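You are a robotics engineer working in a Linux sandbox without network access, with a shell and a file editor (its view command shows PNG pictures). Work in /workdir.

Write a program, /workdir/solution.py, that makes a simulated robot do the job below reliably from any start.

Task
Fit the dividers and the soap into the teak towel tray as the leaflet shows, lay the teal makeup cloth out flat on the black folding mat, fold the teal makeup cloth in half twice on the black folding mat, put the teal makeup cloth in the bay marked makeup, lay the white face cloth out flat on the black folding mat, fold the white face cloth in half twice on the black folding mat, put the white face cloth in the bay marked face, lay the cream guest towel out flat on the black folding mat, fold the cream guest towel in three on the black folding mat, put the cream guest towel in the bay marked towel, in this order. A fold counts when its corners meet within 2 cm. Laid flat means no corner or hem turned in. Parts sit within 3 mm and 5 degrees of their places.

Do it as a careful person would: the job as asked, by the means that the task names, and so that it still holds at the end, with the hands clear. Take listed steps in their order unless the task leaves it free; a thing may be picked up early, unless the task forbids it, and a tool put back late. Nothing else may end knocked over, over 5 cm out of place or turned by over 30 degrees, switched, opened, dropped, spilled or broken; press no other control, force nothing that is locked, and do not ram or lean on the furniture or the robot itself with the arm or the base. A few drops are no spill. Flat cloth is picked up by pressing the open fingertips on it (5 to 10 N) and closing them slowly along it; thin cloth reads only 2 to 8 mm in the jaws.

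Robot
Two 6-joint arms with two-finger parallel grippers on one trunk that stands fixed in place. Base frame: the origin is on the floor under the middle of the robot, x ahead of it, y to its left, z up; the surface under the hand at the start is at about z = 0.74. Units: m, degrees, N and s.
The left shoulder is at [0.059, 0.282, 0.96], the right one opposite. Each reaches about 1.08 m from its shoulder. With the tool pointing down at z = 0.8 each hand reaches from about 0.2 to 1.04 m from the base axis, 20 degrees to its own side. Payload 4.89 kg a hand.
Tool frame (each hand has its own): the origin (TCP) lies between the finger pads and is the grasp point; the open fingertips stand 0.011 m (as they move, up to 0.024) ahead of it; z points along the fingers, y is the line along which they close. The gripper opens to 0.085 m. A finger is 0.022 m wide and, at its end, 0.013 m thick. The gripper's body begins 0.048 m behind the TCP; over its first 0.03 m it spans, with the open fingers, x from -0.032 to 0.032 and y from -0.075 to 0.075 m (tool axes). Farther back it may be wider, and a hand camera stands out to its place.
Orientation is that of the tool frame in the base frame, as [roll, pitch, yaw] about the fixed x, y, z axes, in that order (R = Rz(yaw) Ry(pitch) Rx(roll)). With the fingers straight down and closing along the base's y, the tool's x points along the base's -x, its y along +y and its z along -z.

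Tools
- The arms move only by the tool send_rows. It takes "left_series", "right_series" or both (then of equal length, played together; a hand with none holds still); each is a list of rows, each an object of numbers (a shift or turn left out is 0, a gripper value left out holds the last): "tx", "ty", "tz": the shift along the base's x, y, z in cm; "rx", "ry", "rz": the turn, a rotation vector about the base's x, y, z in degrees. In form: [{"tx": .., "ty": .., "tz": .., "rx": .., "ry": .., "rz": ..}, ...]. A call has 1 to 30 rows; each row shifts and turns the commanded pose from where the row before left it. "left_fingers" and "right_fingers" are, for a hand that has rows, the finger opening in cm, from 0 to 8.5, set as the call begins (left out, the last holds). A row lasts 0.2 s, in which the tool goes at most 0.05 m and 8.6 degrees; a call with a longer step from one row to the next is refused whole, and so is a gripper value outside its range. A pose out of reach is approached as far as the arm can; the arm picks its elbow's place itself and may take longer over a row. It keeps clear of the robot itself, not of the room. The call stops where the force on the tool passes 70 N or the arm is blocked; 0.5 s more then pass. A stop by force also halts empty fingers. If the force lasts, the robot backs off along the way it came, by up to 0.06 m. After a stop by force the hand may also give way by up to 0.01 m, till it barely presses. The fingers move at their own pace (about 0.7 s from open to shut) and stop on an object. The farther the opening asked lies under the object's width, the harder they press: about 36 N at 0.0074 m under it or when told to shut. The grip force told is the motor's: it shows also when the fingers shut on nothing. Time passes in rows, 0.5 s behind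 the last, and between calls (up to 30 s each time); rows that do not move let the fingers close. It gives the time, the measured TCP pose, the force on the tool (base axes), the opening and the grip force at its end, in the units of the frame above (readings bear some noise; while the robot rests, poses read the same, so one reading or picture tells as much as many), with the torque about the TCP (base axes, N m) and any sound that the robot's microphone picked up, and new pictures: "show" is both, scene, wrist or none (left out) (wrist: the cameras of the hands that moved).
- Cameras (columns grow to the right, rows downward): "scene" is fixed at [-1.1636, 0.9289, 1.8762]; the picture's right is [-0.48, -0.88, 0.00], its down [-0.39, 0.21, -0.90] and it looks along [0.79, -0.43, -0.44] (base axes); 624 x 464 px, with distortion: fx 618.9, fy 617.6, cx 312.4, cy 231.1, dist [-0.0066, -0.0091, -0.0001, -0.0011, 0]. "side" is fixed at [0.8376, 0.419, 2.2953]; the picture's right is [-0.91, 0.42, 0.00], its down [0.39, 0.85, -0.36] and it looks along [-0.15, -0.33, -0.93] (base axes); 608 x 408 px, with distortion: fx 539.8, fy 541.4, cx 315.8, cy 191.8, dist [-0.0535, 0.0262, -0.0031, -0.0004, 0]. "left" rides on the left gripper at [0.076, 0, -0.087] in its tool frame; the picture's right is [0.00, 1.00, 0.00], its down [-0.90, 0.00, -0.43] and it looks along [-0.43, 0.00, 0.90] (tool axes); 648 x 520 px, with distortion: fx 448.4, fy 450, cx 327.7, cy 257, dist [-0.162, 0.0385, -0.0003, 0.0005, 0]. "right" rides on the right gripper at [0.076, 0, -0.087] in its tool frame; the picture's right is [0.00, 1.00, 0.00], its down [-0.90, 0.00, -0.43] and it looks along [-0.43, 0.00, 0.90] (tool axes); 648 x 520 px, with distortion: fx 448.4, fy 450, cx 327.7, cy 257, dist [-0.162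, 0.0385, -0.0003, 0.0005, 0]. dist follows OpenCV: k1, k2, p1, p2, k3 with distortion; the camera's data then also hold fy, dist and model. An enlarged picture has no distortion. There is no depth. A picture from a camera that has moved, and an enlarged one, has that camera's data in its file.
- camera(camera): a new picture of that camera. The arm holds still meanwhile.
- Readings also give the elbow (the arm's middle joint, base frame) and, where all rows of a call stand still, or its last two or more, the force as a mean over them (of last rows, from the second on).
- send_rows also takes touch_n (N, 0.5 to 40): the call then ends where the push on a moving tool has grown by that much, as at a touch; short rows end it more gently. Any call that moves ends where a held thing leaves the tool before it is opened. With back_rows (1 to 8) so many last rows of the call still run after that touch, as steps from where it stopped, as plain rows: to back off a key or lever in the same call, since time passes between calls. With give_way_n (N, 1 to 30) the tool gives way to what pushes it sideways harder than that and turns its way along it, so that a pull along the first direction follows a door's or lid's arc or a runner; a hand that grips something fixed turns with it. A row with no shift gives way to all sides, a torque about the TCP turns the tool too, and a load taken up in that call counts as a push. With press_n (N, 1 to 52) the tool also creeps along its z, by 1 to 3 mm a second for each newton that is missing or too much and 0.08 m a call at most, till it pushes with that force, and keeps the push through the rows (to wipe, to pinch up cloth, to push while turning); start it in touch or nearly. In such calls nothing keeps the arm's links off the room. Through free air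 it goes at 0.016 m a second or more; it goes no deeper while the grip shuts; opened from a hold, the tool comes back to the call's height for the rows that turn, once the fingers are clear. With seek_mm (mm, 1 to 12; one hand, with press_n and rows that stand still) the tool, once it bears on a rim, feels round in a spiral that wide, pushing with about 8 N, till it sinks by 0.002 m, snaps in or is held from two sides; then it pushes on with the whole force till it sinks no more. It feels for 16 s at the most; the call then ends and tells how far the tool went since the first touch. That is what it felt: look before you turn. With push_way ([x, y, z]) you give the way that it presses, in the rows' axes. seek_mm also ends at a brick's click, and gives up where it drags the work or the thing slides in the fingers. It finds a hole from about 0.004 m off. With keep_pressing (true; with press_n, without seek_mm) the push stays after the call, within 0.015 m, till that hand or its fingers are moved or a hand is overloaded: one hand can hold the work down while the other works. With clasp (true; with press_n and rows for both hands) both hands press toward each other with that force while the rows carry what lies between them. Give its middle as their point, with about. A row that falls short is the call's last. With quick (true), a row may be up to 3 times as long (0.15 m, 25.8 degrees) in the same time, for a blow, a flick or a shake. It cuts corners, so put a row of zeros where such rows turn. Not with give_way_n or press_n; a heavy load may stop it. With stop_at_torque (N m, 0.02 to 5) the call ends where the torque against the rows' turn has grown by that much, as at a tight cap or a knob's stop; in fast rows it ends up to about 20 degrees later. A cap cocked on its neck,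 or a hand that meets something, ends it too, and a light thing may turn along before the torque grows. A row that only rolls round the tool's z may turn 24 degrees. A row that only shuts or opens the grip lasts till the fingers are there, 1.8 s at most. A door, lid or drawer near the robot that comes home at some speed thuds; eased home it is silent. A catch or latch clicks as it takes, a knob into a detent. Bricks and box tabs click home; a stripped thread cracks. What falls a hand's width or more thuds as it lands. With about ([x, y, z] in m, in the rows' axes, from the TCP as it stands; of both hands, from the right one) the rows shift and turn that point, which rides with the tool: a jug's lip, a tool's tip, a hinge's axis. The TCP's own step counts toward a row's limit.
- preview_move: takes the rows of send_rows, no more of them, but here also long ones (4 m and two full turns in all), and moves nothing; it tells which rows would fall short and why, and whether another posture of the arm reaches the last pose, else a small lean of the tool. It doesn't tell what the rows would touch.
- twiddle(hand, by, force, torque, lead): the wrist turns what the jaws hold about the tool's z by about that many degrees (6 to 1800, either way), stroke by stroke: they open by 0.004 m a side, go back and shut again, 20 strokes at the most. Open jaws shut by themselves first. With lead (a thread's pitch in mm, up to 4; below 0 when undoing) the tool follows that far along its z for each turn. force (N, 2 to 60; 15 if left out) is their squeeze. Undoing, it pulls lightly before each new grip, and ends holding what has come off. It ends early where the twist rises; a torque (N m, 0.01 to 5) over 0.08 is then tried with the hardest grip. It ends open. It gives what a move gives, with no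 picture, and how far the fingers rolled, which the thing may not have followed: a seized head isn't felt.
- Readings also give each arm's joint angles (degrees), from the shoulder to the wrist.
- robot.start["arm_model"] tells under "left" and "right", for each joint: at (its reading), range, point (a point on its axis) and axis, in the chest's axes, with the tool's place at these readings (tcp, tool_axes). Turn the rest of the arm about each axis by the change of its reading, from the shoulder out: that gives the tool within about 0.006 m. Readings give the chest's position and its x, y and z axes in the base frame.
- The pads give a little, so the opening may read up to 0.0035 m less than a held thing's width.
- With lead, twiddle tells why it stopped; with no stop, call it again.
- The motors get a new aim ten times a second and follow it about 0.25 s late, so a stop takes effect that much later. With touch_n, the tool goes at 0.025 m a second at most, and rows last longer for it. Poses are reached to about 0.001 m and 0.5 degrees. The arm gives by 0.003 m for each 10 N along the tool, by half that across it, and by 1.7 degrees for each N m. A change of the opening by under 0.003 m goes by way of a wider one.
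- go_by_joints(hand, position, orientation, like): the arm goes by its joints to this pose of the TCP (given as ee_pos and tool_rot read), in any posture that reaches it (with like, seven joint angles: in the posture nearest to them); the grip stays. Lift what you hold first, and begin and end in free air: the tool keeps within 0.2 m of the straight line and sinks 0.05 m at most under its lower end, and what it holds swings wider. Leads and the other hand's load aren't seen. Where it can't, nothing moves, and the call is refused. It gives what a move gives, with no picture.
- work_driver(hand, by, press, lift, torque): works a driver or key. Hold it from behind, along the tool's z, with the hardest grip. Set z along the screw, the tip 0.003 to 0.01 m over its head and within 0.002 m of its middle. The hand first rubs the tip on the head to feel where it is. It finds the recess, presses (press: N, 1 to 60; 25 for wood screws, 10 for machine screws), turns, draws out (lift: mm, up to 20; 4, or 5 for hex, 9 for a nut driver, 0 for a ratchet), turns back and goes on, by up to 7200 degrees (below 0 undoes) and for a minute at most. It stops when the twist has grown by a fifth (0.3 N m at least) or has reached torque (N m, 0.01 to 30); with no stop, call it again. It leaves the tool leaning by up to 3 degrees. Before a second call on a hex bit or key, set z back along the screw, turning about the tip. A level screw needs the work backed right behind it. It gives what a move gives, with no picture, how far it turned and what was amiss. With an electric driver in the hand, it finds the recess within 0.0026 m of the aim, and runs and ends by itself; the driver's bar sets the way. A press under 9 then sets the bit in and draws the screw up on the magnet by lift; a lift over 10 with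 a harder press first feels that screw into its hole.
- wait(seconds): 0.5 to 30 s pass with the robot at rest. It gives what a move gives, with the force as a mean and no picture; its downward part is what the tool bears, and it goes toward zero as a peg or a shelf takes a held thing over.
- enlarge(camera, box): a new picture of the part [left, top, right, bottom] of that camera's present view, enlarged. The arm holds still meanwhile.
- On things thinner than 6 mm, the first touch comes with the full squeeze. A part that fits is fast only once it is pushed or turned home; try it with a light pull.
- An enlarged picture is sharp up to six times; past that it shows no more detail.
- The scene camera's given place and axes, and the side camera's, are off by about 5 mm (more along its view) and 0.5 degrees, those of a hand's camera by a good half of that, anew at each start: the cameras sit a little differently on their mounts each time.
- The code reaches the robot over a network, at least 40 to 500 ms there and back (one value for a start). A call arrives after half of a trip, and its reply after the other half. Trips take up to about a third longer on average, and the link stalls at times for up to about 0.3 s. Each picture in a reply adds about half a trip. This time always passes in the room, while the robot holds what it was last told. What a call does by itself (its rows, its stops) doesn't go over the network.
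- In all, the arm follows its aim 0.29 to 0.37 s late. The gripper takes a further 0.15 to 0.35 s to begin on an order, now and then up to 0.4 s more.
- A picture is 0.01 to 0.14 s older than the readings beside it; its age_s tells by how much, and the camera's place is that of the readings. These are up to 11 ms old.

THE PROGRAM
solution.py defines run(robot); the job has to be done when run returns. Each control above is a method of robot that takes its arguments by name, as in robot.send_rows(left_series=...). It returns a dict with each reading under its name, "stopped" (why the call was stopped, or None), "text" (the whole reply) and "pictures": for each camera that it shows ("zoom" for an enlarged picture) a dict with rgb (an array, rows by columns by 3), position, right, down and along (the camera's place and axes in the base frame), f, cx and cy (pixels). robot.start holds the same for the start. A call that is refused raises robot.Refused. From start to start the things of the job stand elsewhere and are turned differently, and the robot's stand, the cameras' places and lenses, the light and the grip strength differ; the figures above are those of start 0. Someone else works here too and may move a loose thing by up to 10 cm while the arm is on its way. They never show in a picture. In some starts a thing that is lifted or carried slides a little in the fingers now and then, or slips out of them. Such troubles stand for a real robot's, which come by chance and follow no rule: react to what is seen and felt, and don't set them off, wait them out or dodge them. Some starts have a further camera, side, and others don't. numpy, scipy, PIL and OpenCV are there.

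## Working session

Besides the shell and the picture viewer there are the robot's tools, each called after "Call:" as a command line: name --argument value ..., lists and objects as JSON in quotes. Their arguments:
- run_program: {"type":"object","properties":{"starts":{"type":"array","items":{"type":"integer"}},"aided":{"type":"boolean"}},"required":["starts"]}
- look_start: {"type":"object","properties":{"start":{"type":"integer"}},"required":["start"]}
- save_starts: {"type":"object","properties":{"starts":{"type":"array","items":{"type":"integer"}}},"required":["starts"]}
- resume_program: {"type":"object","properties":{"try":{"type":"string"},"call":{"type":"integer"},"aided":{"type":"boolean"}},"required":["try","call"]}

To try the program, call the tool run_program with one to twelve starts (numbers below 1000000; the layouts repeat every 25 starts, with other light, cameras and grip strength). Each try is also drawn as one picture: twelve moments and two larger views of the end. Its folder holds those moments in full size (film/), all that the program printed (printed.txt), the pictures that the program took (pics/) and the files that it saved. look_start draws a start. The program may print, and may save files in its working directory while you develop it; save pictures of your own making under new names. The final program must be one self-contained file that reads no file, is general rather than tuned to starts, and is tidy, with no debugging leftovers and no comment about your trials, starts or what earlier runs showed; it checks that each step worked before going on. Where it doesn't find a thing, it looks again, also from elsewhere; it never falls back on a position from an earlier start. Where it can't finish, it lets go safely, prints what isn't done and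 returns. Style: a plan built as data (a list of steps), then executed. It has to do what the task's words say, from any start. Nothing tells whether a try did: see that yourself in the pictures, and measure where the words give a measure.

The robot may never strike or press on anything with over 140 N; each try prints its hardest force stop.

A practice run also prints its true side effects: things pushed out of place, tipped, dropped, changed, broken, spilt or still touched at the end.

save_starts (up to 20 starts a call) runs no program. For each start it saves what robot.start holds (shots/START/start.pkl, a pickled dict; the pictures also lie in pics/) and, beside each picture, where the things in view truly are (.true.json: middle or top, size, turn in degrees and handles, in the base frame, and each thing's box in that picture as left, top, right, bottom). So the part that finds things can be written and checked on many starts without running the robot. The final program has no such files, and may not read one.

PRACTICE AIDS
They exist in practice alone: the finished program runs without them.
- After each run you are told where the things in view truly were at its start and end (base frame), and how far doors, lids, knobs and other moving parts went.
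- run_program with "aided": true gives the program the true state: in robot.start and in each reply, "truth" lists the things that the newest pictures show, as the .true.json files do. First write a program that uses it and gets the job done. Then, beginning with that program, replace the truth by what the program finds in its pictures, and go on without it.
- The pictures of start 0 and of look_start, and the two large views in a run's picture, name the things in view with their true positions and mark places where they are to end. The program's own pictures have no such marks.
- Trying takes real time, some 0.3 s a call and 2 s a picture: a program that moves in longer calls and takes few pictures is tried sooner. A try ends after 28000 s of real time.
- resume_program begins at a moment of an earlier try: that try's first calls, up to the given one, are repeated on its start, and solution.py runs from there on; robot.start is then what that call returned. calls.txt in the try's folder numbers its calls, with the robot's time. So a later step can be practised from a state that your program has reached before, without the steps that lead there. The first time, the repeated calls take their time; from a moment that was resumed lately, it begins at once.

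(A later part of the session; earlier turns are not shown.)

```bash
cd /workdir; ls; ls dev tools; wc -l dev/p*_*.py dev/core.py dev/dbg.py dev/fake.py; cat dev/core.py
```

```text
dev
pics
runs
shots
solution.py
start0
tools
v
dev:
__pycache__
base.py
core.py
dbg.py
driver017.txt
driver021.txt
fake.py
looks.py
off.py
old_p2.txt
old_p4e.txt
old_p5.txt
old_p5b.txt
old_p5c.txt
old_p5d.txt
old_p5e.txt
p1_motion.py
p2_vision.py
p3_eyes.py
p4_parts.py
p5_cloth.py
replay.py
truth.py
vis.py

tools:
calls.py
crop.py
grid.py
hems.py
last.sh
mont.py
near.py
near2.py
pair.py
seq.py
states.sh
summ.py
tab.py
  329 dev/p1_motion.py
  326 dev/p2_vision.py
   68 dev/p3_eyes.py
  367 dev/p4_parts.py
  591 dev/p5_cloth.py
    2 dev/core.py
  110 dev/dbg.py
   24 dev/fake.py
 1817 total
import dbg
exec(compile(dbg.build(),'core_src','exec'))
```

```bash
cd /workdir; cat dev/p1_*.py
```

```text
"""Fits the dividers and the soap into the towel tray, then lays flat, folds and puts away three cloths.

Everything is found with the hand cameras. The plan is a list of steps; each step checks its own result,
and one that fails is tried again, for a cloth from laying it flat."""

import itertools
from collections import Counter, namedtuple

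import cv2
import numpy as np
from scipy import ndimage, optimize, spatial
from scipy.spatial.transform import Rotation

HANDS = ("left", "right")
SIDE = {"left": 1, "right": -1}
OTHER = {"left": "right", "right": "left"}

# The robot (m).
TIP = 0.024                                  # shut fingertips ahead of the TCP
WRIST = 0.242                                # wrist centre behind the TCP
ARM_LENGTH = 0.805                           # usable distance from shoulder to first wrist joint
LENS = np.array([0.076, 0.0, -0.087])        # hand camera in the tool frame
WIDE = 0.085
TIME_LIMIT = 4000                            # s
LEANS = [s * t for t in (0, 2, 4, 6, 8, 10, 13, 16, 20, 24, 28, 32) for s in (1, -1)][1:]
FINGERS_DOWN = Rotation.from_euler("xyz", [180, 0, 180], degrees=True)


def note(*a):
    pass


def draw(*a, **k):
    pass


def snap(*a, **k):
    pass


class Trouble(Exception):
    """A move or a check went wrong; the step may be tried again."""


class Short(Trouble):
    """An arm did not get as far as it was told to."""


class Undone(Trouble):
    """A cloth has lost its shape and has to be laid flat again."""


class OutOfTime(Exception):
    """The job has taken so long that no further try is begun."""


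# ---------------------------------------------------------------- geometry

def unit(v):
    return np.asarray(v, float) / max(np.linalg.norm(v), 1e-9)


def heading(v):
    return np.degrees(np.arctan2(v[1], v[0]))


def way(angle):
    return np.array([np.cos(np.radians(angle)), np.sin(np.radians(angle))])


def across(v):
    return np.array([-v[1], v[0]])


def millimetres(lengths):
    return ", ".join(f"{1000 * length:.0f}" for length in lengths) + " mm"


def wrap(angle, period=360):
    return (angle + period / 2) % period - period / 2


def pose(xy, z, yaw=0.0, lean=(0.0, 0.0)):
    """Fingertip point, turn about the vertical and the level way the fingers lean (degrees).

    At yaw 0 the jaws close along y and the camera is on the robot's side of the hand."""
    return np.array([xy[0], xy[1], z, yaw, lean[0], lean[1]], float)


def shifted(q, xy=(0.0, 0.0), z=0.0):
    return q + pose(xy, z)


def rotation_of(q):
    return (Rotation.from_rotvec([q[5], -q[4], 0], degrees=True)
            * Rotation.from_euler("z", q[3], degrees=True) * FINGERS_DOWN)


def tcp_of(q):
    return q[:3] - rotation_of(q).apply([0, 0, TIP])


def edge_drop(q):
    """How much lower than the fingertips' middle their edge stands when the hand leans."""
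    return 0.011 * np.sin(np.radians(np.linalg.norm(q[4:])))


def drawn_back(opening):
    """How far the fingertips draw back when the jaws open that wide."""
    return 0.013 * (opening / WIDE) ** 2.5


def shoulder(hand):
    return np.array([0.06, 0.42 * SIDE[hand], 0.96])


def wrist_of(hand, q):
    """Wrist centre, second and first wrist joint, and the shoulder joint in the forearm's plane."""
    axis = rotation_of(q).apply([0, 0, 1])
    wrist = q[:3] - (WRIST + TIP) * axis
    out = (wrist - shoulder(hand))[:2]
    turn = heading(out) + SIDE[hand] * np.degrees(np.arcsin(min(1, 0.134 / np.linalg.norm(out))))
    normal = np.append(across(way(turn)), 0)
    second = wrist - 0.1 * unit(np.cross(axis, normal))
    return wrist, second, second + 0.134 * SIDE[hand] * normal, shoulder(hand)


def arm_stretch(hand, q):
    first, root = wrist_of(hand, q)[2:]
    return np.linalg.norm(first - root)


def arm_spheres(hand, q):
    """Rows of (x, y, z, radius) that roughly fill the hand, its camera and plug, the wrist and the forearm."""
    wrist, second, first, root = wrist_of(hand, q)
    half = (first - root) / 2
    up = unit(np.cross(half, np.cross([0, 0, 1], half)))
    elbow = root + half + up * np.sqrt(max(0, 0.41 ** 2 - half @ half))
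    x, y, z = rotation_of(q).as_matrix().T
    body = q[:3] - 0.09 * z
    links = [(q[:3] - 0.01 * z, body, 0.016), (body - 0.04 * y, body + 0.04 * y, 0.03), (body, wrist - 0.02 * z, 0.042),
             (body, tcp_of(q) + LENS[0] * x + LENS[2] * z, 0.028), (body - 0.034 * x, body - 0.034 * x - 0.05 * z, 0.016),
             (wrist, second, 0.055), (second, first, 0.055), (first, elbow, 0.05)]
    return np.vstack([np.c_[np.linspace(a, b, 7), np.full(7, radius)] for a, b, radius in links])


def gap_between(a, b):
    return (spatial.distance.cdist(a[:, :3], b[:, :3]) - a[:, 3:] - b[:, 3]).min()


def arm_gap(poses):
    """The room left between the two arms."""
    return gap_between(*(arm_spheres(h, poses[h]) for h in HANDS))


def wrist_roll(hand, q):
    """The angle of the arm's last joint."""
    wrist, second = wrist_of(hand, q)[:2]
    return q[3] + wrap(heading(rotation_of(q).inv().apply(second - wrist)) - q[3])


def in_reach(hand, q, length=ARM_LENGTH):
    return arm_stretch(hand, q) < length and abs(wrist_roll(hand, q)) < 168


def leaned(hand, q, along=None, length=ARM_LENGTH):
    """The pose, leaned just far enough to be in reach (away from the shoulder, or along a line)."""
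    out = unit(q[:2] - shoulder(hand)[:2])
    step = out if along is None else along * np.sign(along @ out)
    q = q.copy()
    for _ in range(45):
        if arm_stretch(hand, q) < length:
            break
        q[4:] += step
    return q


def paired(poses, lines=None, above=0.0):
    """Both poses, leaned as little as will keep them in reach and clear of each other.

    Each hand leans along its line only. The poses stay good that far above. None if no lean will do."""
    def usable(h, q):
        return in_reach(h, q) and in_reach(h, shifted(q, z=above))

    if all(usable(h, q) for h, q in poses.items()) and arm_gap(poses) > 0.015:
        return poses
    apart = unit(poses["left"][:2] - poses["right"][:2])
    choices = []
    for h in HANDS:
        ways = [lines[h]] if lines else [apart, unit(poses[h][:2] - shoulder(h)[:2])]
        tried = [(t * t, poses[h] + pose((0, 0), 0, 0, t * w)) for w in ways for t in LEANS]
        choices.append([(cost, q, arm_spheres(h, q)) for cost, q in tried if usable(h, q)])
    for left, right in sorted(itertools.product(*choices), key=lambda pair: pair[0][0] + pair[1][0]):
        if gap_between(left[2], right[2]) > 0.015:
            return {"left": left[1], "right": right[1]}


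# ---------------------------------------------------------------- moving

class Arms:
    """Moves both hands through fingertip poses and keeps the newest readings."""

    def __init__(self, robot):
        self.robot = robot
        self.reading = robot.start
        self.aim = {h: pose((0, 0), 0) for h in HANDS}
        for h in HANDS:
            self.aim[h] = self.measured(h)

    def call(self, name, **arguments):
        try:
            reply = getattr(self.robot, name)(**arguments)
        except self.robot.Refused as refusal:
            raise Trouble(f"{name} was refused: {refusal}")
        if "left_ee_pos" in reply:
            self.reading = reply
        return reply

    def tool(self, hand):
        return (np.array(self.reading[hand + "_ee_pos"]),
                Rotation.from_euler("xyz", self.reading[hand + "_tool_rot"], degrees=True))

    def measured(self, hand):
        tcp, turn = self.tool(hand)
        axis = turn.apply([0, 0, 1])
        lean = unit(axis[:2]) * np.degrees(np.arccos(np.clip(-axis[2], -1, 1)))
        upright = Rotation.from_rotvec([-lean[1], lean[0], 0], degrees=True) * turn
        yaw = heading(-upright.apply([1, 0, 0]))
        yaw = self.aim[hand][3] + wrap(yaw - self.aim[hand][3])
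        tip = tcp + TIP * axis
        return pose(tip, tip[2], yaw, lean)

    def check_time(self):
        if self.reading["time_s"] > TIME_LIMIT:
            raise OutOfTime("the job has taken too long")

    def width(self, hand):
        return self.reading[hand + "_grip_width"]

    def go(self, paths, speed=0.24, fingers=None, rest=0, **options):
        """Takes each hand through its list of poses, in step. Returns whether a touch ended it."""
        paths = {h: np.atleast_2d(p) for h, p in paths.items()}
        still = {h: (p == self.aim[h]).all() for h, p in paths.items()}
        track = {h: [self.aim[h] if still[h] else self.measured(h)] for h in paths}
        for i in range(max(len(p) for p in paths.values())):
            legs = {h: (track[h][-1], p[min(i, len(p) - 1)]) for h, p in paths.items()}
            count = 1
            for a, b in legs.values():
                turn = np.hypot(b[3] - a[3], np.linalg.norm(b[4:] - a[4:]))
                length = np.linalg.norm(b[:3] - a[:3])
                count = max(count, turn / 8, length / (0.2 * speed),
                            (length + TIP * np.radians(np.linalg.norm(b[4:] - a[4:]))) / 0.049)
            for h, (a, b) in legs.items():
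                track[h] += list(np.linspace(a, b, int(np.ceil(count)) + 1)[1:])
        for poses in track.values():
            poses += [poses[-1]] * rest
        total = len(next(iter(track.values()))) - 1
        size = int(np.ceil(total / np.ceil(total / 30)))
        for first in range(0, total, size):
            part = {h: poses[first:first + size + 1] for h, poses in track.items()}
            arguments = {h + "_series": [row_between(a, b) for a, b in zip(p, p[1:])] for h, p in part.items()}
            arguments.update({h + "_fingers": round(100 * w, 2) for h, w in (fingers or {}).items() if first == 0})
            stopped = self.call("send_rows", **arguments, **options)["stopped"]
            astray = False
            for h, p in part.items():
                self.aim[h] = p[-1]
                now = self.measured(h)
                off = np.linalg.norm(now[:3] - p[-1][:3]) > 0.012 or np.abs(now[3:] - p[-1][3:]).max() > 4
                if stopped or off or "press_n" in options:
                    self.aim[h] = now
                astray |= off and "press_n" not in options
            if stopped and "as much as was asked" in stopped:
                return True
            if stopped:
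                raise Trouble(stopped)
            if astray:
                snap("short", arguments)
                raise Short("an arm fell short of its aim")
        return False

    def travel(self, goals, **options):
        """A free move by the first route on which the arms keep clear of each other; tried higher up if it fails."""
        end = {**self.aim, **goals}
        for rise in (0, 0.08, 0.16):
            now = dict(self.aim)
            high = {h: leaned(h, pose(q, min(q[2] + rise, 1.1), q[3])) for h, q in now.items()} if rise else now
            wide = [{h: shifted(q[h], (-0.04, 0.13 * SIDE[h])) for h in HANDS} for q in (high, end)]
            routes = [[end], [{**high, "left": end["left"]}, end], [{**high, "right": end["right"]}, end],
                      [wide[1], end], [*wide, end]]

            def room(route):
                return min(arm_gap({h: a[h] + t * (b[h] - a[h]) for h in HANDS})
                           for a, b in zip([high] + route, route) for t in np.linspace(0.1, 1, 8))

            route = next((r for r in routes if room(r) > 0.015 + rise / 2), None) or max(routes, key=room)
            try:
                return self.go({h: [stop[h] for stop in [high] * bool(rise) + route] for h in HANDS}, **options)
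            except Short:
                if rise > 0.1:
                    raise

    def settle(self, hand, q):
        """Repeats a short move until the hand reads as standing just there."""
        for _ in range(4):
            self.go({hand: q + 1e-9 * (self.aim[hand] == q)}, speed=0.08, rest=1)
            miss = self.measured(hand) - q
            note("settle", 1000 * miss[:3], miss[3:])
            if np.abs(miss[:3]).max() < 0.0005 and np.abs(miss[3:]).max() < 0.2:
                break

    def clear_away(self):
        """Opens the hands and lifts them, as far as they will go."""
        for attempt in (lambda: self.stay(HANDS, fingers={h: min(WIDE, self.width(h) + 0.015) for h in HANDS}),
                        *(lambda h=h: self.go({h: leaned(h, shifted(self.aim[h], z=max(0, 0.9 - self.aim[h][2])))})
                          for h in HANDS)):
            try:
                attempt()
            except Trouble:
                pass

    def stay(self, hands, rows=1, **options):
        return self.go({h: self.aim[h] for h in hands}, rest=rows - 1, **options)


def row_between(a, b):
    shift = 100 * (tcp_of(b) - tcp_of(a))
    turn = (rotation_of(b) * rotation_of(a).inv()).as_rotvec(degrees=True)
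    return {k: round(float(v), 4) for k, v in zip(("tx", "ty", "tz", "rx", "ry", "rz"), (*shift, *turn))}
```

```bash
cd /workdir; cat dev/p2_*.py dev/p3_*.py
```

```text
# ---------------------------------------------------------------- seeing

TABLE = 0.74

# Hand-camera pixels that the open fingers and the gripper cover, as parts of the picture's size.
GRIPPER_SHADOW = [[(0, 0.76), (0.10, 0.68), (0.19, 0.58), (0.29, 0.58), (0.30, 0.72), (0.24, 0.96), (0, 1)],
                  [(1, 0.76), (0.91, 0.68), (0.82, 0.58), (0.72, 0.58), (0.70, 0.72), (0.77, 0.96), (1, 1)],
                  [(0, 0.95), (1, 0.95), (1, 1), (0, 1)]]


class View:
    """One picture with its camera. Colours are (brightness, red, blue) logs against the table's."""

    def __init__(self, picture, mount=np.zeros(6)):
        self.rgb = picture["rgb"]
        self.told = (np.array(picture["position"], float),
                     Rotation.from_matrix([picture["right"], picture["down"], picture["along"]]))
        self.place, self.axes = self.camera(mount)
        self.focal = np.array([picture["f"], picture.get("fy", picture["f"])], float)
        self.centre = np.array([picture["cx"], picture["cy"]], float)
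        self.dist = np.array(picture.get("dist", np.zeros(5)), float)
        self.size = np.array(self.rgb.shape[1::-1])
        hidden = np.zeros(self.rgb.shape[:2], np.uint8)
        for outline in GRIPPER_SHADOW:
            cv2.fillPoly(hidden, [(np.array(outline) * self.size).astype(np.int32)], 1)
        self.clear = hidden == 0
        smooth = log_colours(cv2.GaussianBlur(self.rgb.astype(np.float32), (0, 0), 3))[self.clear]
        smooth = smooth[smooth[:, 0] > np.log(35)]
        table = np.median(smooth[smooth[:, 2] >= np.quantile(smooth[:, 2], 0.85)], axis=0)
        table = np.median(smooth[np.abs(smooth - table)[:, 1:].max(1) < 0.045], axis=0)
        self.colour = log_colours(cv2.GaussianBlur(self.rgb.astype(np.float32), (0, 0), 0.7)) - table

    def camera(self, mount):
        """The camera's place and axes, corrected by a shift and a turn on its mount."""
        place, turn = self.told
        return place + turn.inv().apply(mount[:3]), (Rotation.from_rotvec(mount[3:]) * turn).as_matrix()

    def pixels(self, points):
        local = (np.asarray(points, float) - self.place) @ self.axes.T
        x, y = np.moveaxis(local[..., :2] / np.maximum(local[..., 2:], 1e-3), -1, 0)
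        k1, k2, p1, p2, k3 = self.dist
        r = np.minimum(x * x + y * y, 2.0)
        gain = 1 + r * (k1 + r * (k2 + r * k3))
        bent = np.stack([x * gain + 2 * p1 * x * y + p2 * (r + 2 * x * x),
                         y * gain + p1 * (r + 2 * y * y) + 2 * p2 * x * y], -1)
        return bent * self.focal + self.centre

    def sample(self, points):
        """Colours at a grid of points in space, and whether each is in clear view."""
        uv = self.pixels(points).astype(np.float32)
        colour = cv2.remap(self.colour, uv, None, cv2.INTER_LINEAR)
        return colour, cv2.remap(self.clear.astype(np.uint8), uv, None, cv2.INTER_NEAREST) > 0

    def edges(self, points, outward, contrast, reach):
        """Where the contrast falls most steeply near each point: which points have such an edge, and its rays."""
        steps = np.linspace(-reach - 0.002, reach + 0.002, 2 * int((reach + 0.002) / 0.00025) + 1)
        lines = points[:, None] + steps[:, None] * outward[:, None]
        shade = cv2.remap(self.rgb.astype(np.float32) @ np.float32(contrast), self.pixels(lines).astype(np.float32),
                          None, cv2.INTER_CUBIC)
        pixel = np.linalg.norm(points.mean(0) - self.place) / self.focal[0]
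        fall = -ndimage.gaussian_filter1d(shade, max(2, 0.9 * pixel / 0.00025), axis=1, order=1)
        best = 6 + fall[:, 6:-6].argmax(1)
        before, peak, after = (fall[np.arange(len(points)), best + k] for k in (-1, 0, 1))
        offset = steps[best] + 0.00025 * np.clip((after - before) / (4 * peak - 2 * before - 2 * after + 1e-9), -1, 1)
        good = self.sample(lines)[1].all(1) & (peak * pixel / 0.00025 > 3.5) & (peak >= np.maximum(before, after))
        return good, ((points + offset[:, None] * outward - self.place) @ self.axes.T)[good]


def log_colours(rgb):
    r, g, b = np.moveaxis(np.log(rgb + 2), -1, 0)
    return np.stack([g, r - g, b - g], -1)


class Chart:
    """A view redrawn from straight above on a level plane: rows run along x, columns along y."""

    def __init__(self, view, middle, half, z, cell=0.001):
        self.cell = cell
        self.origin = np.asarray(middle, float) - half
        rows, columns = (2 * np.asarray(half) / cell).astype(int)
        self.xy = self.origin + cell * np.moveaxis(np.mgrid[:rows, :columns], 0, -1)
        colour, self.seen = view.sample(np.dstack([self.xy, np.full((rows, columns), z)]))
        self.light, self.red, self.blue = np.moveaxis(colour, -1, 0)

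    def box(self, middle, half, yaw=0.0):
        d = self.xy - middle
        return (np.abs(d @ way(yaw)) < half[0]) & (np.abs(d @ way(yaw + 90)) < half[1])

    def blobs(self, mask, least, trim=0.003, bridge=0.003):
        """The mask's filled patches of at least that area, the largest first."""
        mask = (mask & self.seen).astype(np.uint8)
        for operation, size in ((cv2.MORPH_OPEN, trim), (cv2.MORPH_CLOSE, bridge)):
            n = int(size / self.cell) | 1
            mask = cv2.morphologyEx(mask, operation, cv2.getStructuringElement(cv2.MORPH_ELLIPSE, (n, n)))
        contours = cv2.findContours(mask, cv2.RETR_EXTERNAL, cv2.CHAIN_APPROX_NONE)[0]
        found = [Blob(self, c) for c in contours if cv2.contourArea(c) * self.cell ** 2 > least]
        return sorted(found, key=lambda blob: -blob.area)


class Blob:
    """A patch on a chart; its outline runs anticlockwise as seen from above."""

    def __init__(self, chart, contour):
        self.chart = chart
        self.mask = cv2.drawContours(np.zeros(chart.seen.shape, np.uint8), [contour], -1, 1, -1) > 0
        self.area = self.mask.sum() * chart.cell ** 2
        self.middle = chart.xy[self.mask].mean(0)
        points = chart.origin + chart.cell * contour[:, 0, ::-1]
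        if cv2.contourArea(points.astype(np.float32), True) < 0:
            points = points[::-1]
        points = ndimage.gaussian_filter1d(points, 1.0, axis=0, mode="wrap")
        ring = np.vstack([points, points[:1]])
        walked = np.append(0, np.cumsum(np.linalg.norm(np.diff(ring, axis=0), axis=1)))
        marks = np.arange(0, walked[-1], 0.001)
        self.outline = np.stack([np.interp(marks, walked, ring[:, k]) for k in (0, 1)], -1)
        self.whole = not (self.mask & ~ndimage.binary_erosion(chart.seen, iterations=3)).any()

    def depths(self):
        """How far inside the outline each cell of the chart lies."""
        return ndimage.distance_transform_edt(self.mask) * self.chart.cell

    def deepest_edge(self):
        """How far inside the outline the edge of an upper layer shows, as a thin dark line."""
        xx, yy, xy = (ndimage.gaussian_filter(self.chart.light, 1.2, order=o) for o in ((2, 0), (0, 2), (1, 1)))
        dark = (xx + yy) / 2 + np.hypot((xx - yy) / 2, xy)
        lines = ndimage.label((dark > 0.014) & self.mask, np.ones((3, 3)))[0]
        sizes = np.bincount(lines.ravel())
        return self.depths()[(lines > 0) & (sizes[lines] > 30)].max(initial=0)

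    def exit(self, start, direction):
        """The last point of the outline on a line through the start."""
        near = self.outline[np.abs((self.outline - start) @ across(direction)) < 0.004]
        return start + direction * ((near - start) @ direction).max(initial=0)

    def rectangle(self):
        """Corners of the tightest rectangle round the patch, anticlockwise."""
        corners = cv2.boxPoints(cv2.minAreaRect((1000 * self.outline).astype(np.float32))) / 1000
        return corners.astype(float)[np.argsort([heading(c - corners.mean(0)) for c in corners])]


def is_wood(c):
    return (c.red > 0.17) & (c.red - c.blue > 0.47)


def is_tray(c):
    """The tray's wood, also where it gleams, and its labels."""
    return (c.red > 0.26) | (c.blue < -0.42) | ((c.red > 0.2) & (c.light < 0))


def is_teal(c):
    return (c.red < -0.06) & (c.red + c.blue < -0.2)


def is_pale(c):
    return (c.red > 0.07) & (c.red < 0.36) & (c.blue < -0.08) & (c.light - 1.5 * c.blue > 0.25)


def yellowish(c, margin):
    core = ndimage.binary_opening(is_pale(c) & (cv2.GaussianBlur(c.blue, (0, 0), 2) < -0.205), iterations=7)
    return ndimage.binary_dilation(core, iterations=margin)


def is_white(c):
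    return is_pale(c) & ~yellowish(c, 6)


def is_cream(c):
    return is_pale(c) & (c.blue > -0.6) & yellowish(c, 25)


def stretch_of(outline, first, last):
    return np.roll(outline, -first, 0)[:(last - first) % len(outline) + 1]


class Line:
    """The straight line through a stretch of outline, but for that part of it at either end."""

    def __init__(self, points, skip=0.1):
        cut = int(skip * len(points))
        middle = points[cut:len(points) - cut].mean(0)
        along = np.linalg.svd(points[cut:len(points) - cut] - middle, full_matrices=False)[2][0]
        self.along = along * np.sign(along @ (points[-1] - points[0]))
        self.start, self.end = (middle + self.along * ((p - middle) @ self.along) for p in (points[0], points[-1]))
        self.length = np.linalg.norm(self.end - self.start)
        self.bend = np.ptp((points - middle) @ across(self.along))

    def meet(self, other):
        normal = across(other.along)
        return self.end + self.along * ((other.start - self.end) @ normal) / (self.along @ normal or 1e-9)


class Corner:
    """Where two straight sides of an outline meet, and how far short of that point the outline stays."""

    def __init__(self, outline, before, after):
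        self.before, self.after = before, after
        self.angle = 180 - wrap(heading(after.along) - heading(before.along))
        self.point = before.meet(after)
        if np.linalg.norm(outline - self.point, axis=1).min() > 0.026 or not 55 < self.angle < 135:
            self.point = (before.end + after.start) / 2
        gaps = np.linalg.norm(outline - self.point, axis=1)
        self.index, self.blunt = gaps.argmin(), gaps.min()
        self.squareness = (np.exp(-((self.angle - 90) / 19) ** 2) * min(1, min(before.length, after.length) / 0.055)
                           * np.interp(self.blunt, (0.005, 0.025), (1, 0.6)))


def corners_of(blob):
    """The outward corners between the straight sides of a patch's outline, in order."""
    outline = blob.outline
    rough = cv2.approxPolyDP((1000 * outline).astype(np.float32), 2, True)[:, 0] / 1000
    marks = sorted(set(spatial.distance.cdist(rough, outline).argmin(1)))
    while len(marks) > 3:
        joined = [Line(stretch_of(outline, a, b)) for a, b in zip(np.roll(marks, 1), np.roll(marks, -1))]
        bends = [line.bend / (0.004 + 0.025 * line.length) for line in joined]
        if min(bends) > 1:
            break
        del marks[np.argmin(bends)]
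    sides = [Line(stretch_of(outline, a, b)) for a, b in zip(marks, np.roll(marks, -1))]
    sides = [side for side in sides if side.length > 0.036]
    corners = [Corner(outline, a, b) for a, b in zip(sides, sides[1:] + sides[:1]) if np.linalg.norm(a.end - b.start) < 0.055]
    return [corner for corner in corners if corner.angle < 155]


def tips_of(blob, span=20):
    """The points at which a patch's outline juts out: each with the way inward and its angle."""
    p = blob.outline
    ahead, behind = np.roll(p, -span, 0) - p, np.roll(p, span, 0) - p
    angle = (heading(behind.T) - heading(ahead.T)) % 360
    sharpest = ndimage.minimum_filter1d(angle, 2 * span - 5, mode="wrap")
    return [(p[i], unit(ahead[i] + behind[i]), angle[i]) for i in np.flatnonzero((angle == sharpest) & (angle < 160))]


class Box:
    """An upright box: its middle and turn on the table, its half sizes and the heights of its foot and top."""

    def __init__(self, middle, yaw, half, foot, top):
        self.middle, self.yaw, self.half, self.foot, self.top = np.array(middle, float), yaw, np.array(half), foot, top
        self.support = 0.0

    def at(self, along, aside=0.0):
        return self.middle + along * way(self.yaw) + aside * way(self.yaw + 90)

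    def distance(self, xy):
        local = np.array([way(self.yaw), way(self.yaw + 90)]) @ (xy - self.middle)
        return np.linalg.norm(np.maximum(np.abs(local) - self.half, 0))

    def silhouette(self, eye):
        """Points on the outline that the box shows to a camera, and the side that each belongs to."""
        points, sides = [], []
        for side in range(4):
            out, reach, span = way(self.yaw + 90 * side), self.half[side % 2], self.half[1 - side % 2]
            z = self.foot if (eye[:2] - self.middle) @ out > reach else self.top
            for t in np.linspace(-1, 1, max(8, int(span / 0.003))) * (0.95 * span - 0.0015):
                points.append([*(self.middle + reach * out + t * across(out)), z])
                sides.append(side)
        return np.array(points), np.array(sides)

    def fit(self, views, contrast, reaches=(0.01, 0.004, 0.002), mounts=None):
        """Moves the box onto the edges that the views show.

        With mounts, one for each view, these are corrected too. Sets support: the part of the outline found."""
        free = [] if mounts is None else list({id(m): m for m in mounts}.values())
        for reach in reaches:
            found, total = [], 0
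            for view in views:
                points, sides = self.silhouette(view.place)
                outward = np.c_[way(self.yaw + 90 * sides).T, np.zeros(len(sides))]
                good, rays = view.edges(points, outward, contrast, reach)
                found.append((rays, points[good, 2], sides[good]))
                total += view.sample(points[None])[1].sum()

            def misses(values):
                for k, mount in enumerate(free):
                    mount[:] = values[3 + 6 * k:9 + 6 * k] / 1000
                gaps = [(values[:3] - guess[:3]) / 100, values[3:] / 10]
                for k, (view, (rays, z, sides)) in enumerate(zip(views, found)):
                    if free:
                        view.place, view.axes = view.camera(mounts[k])
                    sight = rays @ view.axes
                    xy = view.place[:2] + sight[:, :2] * ((z - view.place[2]) / sight[:, 2])[:, None]
                    out = way(values[2] + 90 * sides).T
                    gaps.append(((1000 * xy - values[:2]) * out).sum(1) - 1000 * self.half[sides % 2])
                return np.concatenate(gaps)

            guess = np.concatenate([1000 * self.middle, [self.yaw], *(1000 * m for m in free)])
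            values = optimize.least_squares(misses, guess, loss="cauchy", f_scale=200 * reach, max_nfev=40).x
            self.gaps = misses(values)[len(values):]
            self.middle, self.yaw = values[:2] / 1000, values[2]
        self.support = (np.abs(self.gaps) < 1.2).sum() / max(total, 1)
        sides = np.concatenate([sides for _, _, sides in found])
        for side in (0, 1):
            ahead, behind = (self.gaps[sides == side + k] for k in (0, 2))
            if min(len(ahead), len(behind)) > 2:
                self.middle += way(self.yaw + 90 * side) * (np.median(ahead) - np.median(behind)) / 2000
        return self


def best_place(chart, pattern, yaws, allowed=True):
    """Where a pattern suits the chart best: its score, middle and turn.

    The pattern lists masks, each with the half sizes of the rectangle it should fill and of a hole in that."""
    size = int(max(np.linalg.norm(outer) for _, outer, _ in pattern) / chart.cell) + 1
    xy = chart.cell * np.moveaxis(np.mgrid[-size:size + 1, -size:size + 1], 0, -1)
    best = (-1.0, None, None)
    for yaw in yaws:
        local = np.abs(xy @ np.array([way(yaw), way(yaw + 90)]).T)
        score = 0
        for mask, outer, hole in pattern:
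            part = np.float32((local < outer).all(-1) & ~(local < hole).all(-1))
            score += cv2.filter2D(np.where(chart.seen, mask, np.float32(0.5)), -1, part / part.sum(),
                                  borderType=cv2.BORDER_CONSTANT)
        score = ndimage.uniform_filter(score, 3) * allowed / len(pattern)
        index = np.unravel_index(score.argmax(), score.shape)
        if score[index] > best[0]:
            best = (float(score[index]), chart.xy[index], float(yaw))
    return best


def ringed(mask, half, gap=0.0):
    """The pattern of a rectangle of that mask with none of it round about."""
    return [(mask, half, 0), (~mask, np.add(half, gap + 0.01), np.add(half, gap))]


def is_mat(c):
    return (c.light < 0.05) & (np.abs(c.red - 0.12) < 0.07) & (np.abs(c.blue + 0.1) < 0.07)


MAT = 0.743
MAT_HALF = np.array([0.145, 0.19])
DARK_ON_BLUE = (0, -0.4, -0.6)
WOOD_ON_BLUE = (0.6, 0, -0.6)


def lookout(hand, target, distance, yaw=0.0, z=TABLE, slant=0.0):
    """The pose in reach from which the clear part of the hand's picture shows the target most steeply."""
    sight = np.array([-0.25, 0, 0.968])
    out = unit(np.asarray(target) - shoulder(hand)[:2])
    for tilt in range(0, 60, 2):
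        q = pose((0, 0), 0, yaw, tilt * out + (slant - 14.5) * way(yaw))
        turn = rotation_of(q)
        q[:3] = np.append(target, z) - turn.apply(distance * sight + LENS - (0, 0, TIP))
        if arm_stretch(hand, q) < ARM_LENGTH - 0.01:
            break
    return q


class Eyes:
    """The two hand cameras, and the mat by which they are calibrated."""

    def __init__(self, arms):
        self.arms = arms
        self.mounts = {h: np.zeros(6) for h in HANDS}
        self.mat = np.array([0.6, 0.0])

    def parked(self, hand, *busy):
        """A pose beside the mat and beside the places where the other hand will be busy."""
        aside = max(SIDE[hand] * xy[1] for xy in (self.mat, *busy)) + 0.42
        return pose((max(self.mat[0] - 0.2, 0.4), SIDE[hand] * min(aside, 0.75)), 1.02, -60 * SIDE[hand])

    def take(self, hand):
        return View(self.arms.call("camera", camera=hand)["pictures"][hand], self.mounts[hand])

    def view(self, hand, target, *how):
        self.arms.travel({hand: lookout(hand, target, *how), OTHER[hand]: self.parked(OTHER[hand], target)},
                         fingers={hand: WIDE})
        return self.take(hand)

    def find_mat(self):
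        targets = [(0.55, 0.0), (0.6, -0.25), (0.6, 0.3)]
        for _ in range(7):
            target = targets.pop(0)
            targets.append(target)
            chart = Chart(self.view("left" if target[1] > -0.02 else "right", target, 0.62), target, (0.36, 0.52), MAT, 0.003)
            score, middle, yaw = best_place(chart, ringed(is_mat(chart), MAT_HALF), range(-12, 13, 3))
            note("mat", score, middle, yaw)
            if score > 0.7 and chart.seen[chart.box(middle, MAT_HALF + 0.02, yaw)].all():
                return Box(middle, yaw, MAT_HALF, TABLE, MAT)
            if score > 0.55 and np.linalg.norm(middle - target) > 0.02:
                targets.insert(0, middle - (0.02, 0))
        raise Trouble("the mat is not in sight")

    def calibrate(self):
        """Finds the mat, and from several views of its edges how each camera sits on its hand."""
        mat = self.find_mat()
        self.mat = mat.middle
        shots = [(h, self.mat + (-0.03, aside * SIDE[h]), distance, yaw * SIDE[h]) for h in HANDS
                 for aside, distance, yaw in ((-0.09, 0.48, 35), (0.13, 0.40, -15), (0.14, 0.46, -100))]
        views = [self.view(*shot) for shot in shots]
        mat.fit(views, DARK_ON_BLUE, (0.016, 0.006, 0.003, 0.002), [self.mounts[shot[0]] for shot in shots])
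        note("calibrated", mat.middle, mat.yaw, mat.support, np.median(np.abs(mat.gaps)), [1000 * m for m in self.mounts.values()])
        if mat.support < 0.5:
            raise Trouble("the mat's edges don't agree between the views")
        self.mat = mat.middle
```

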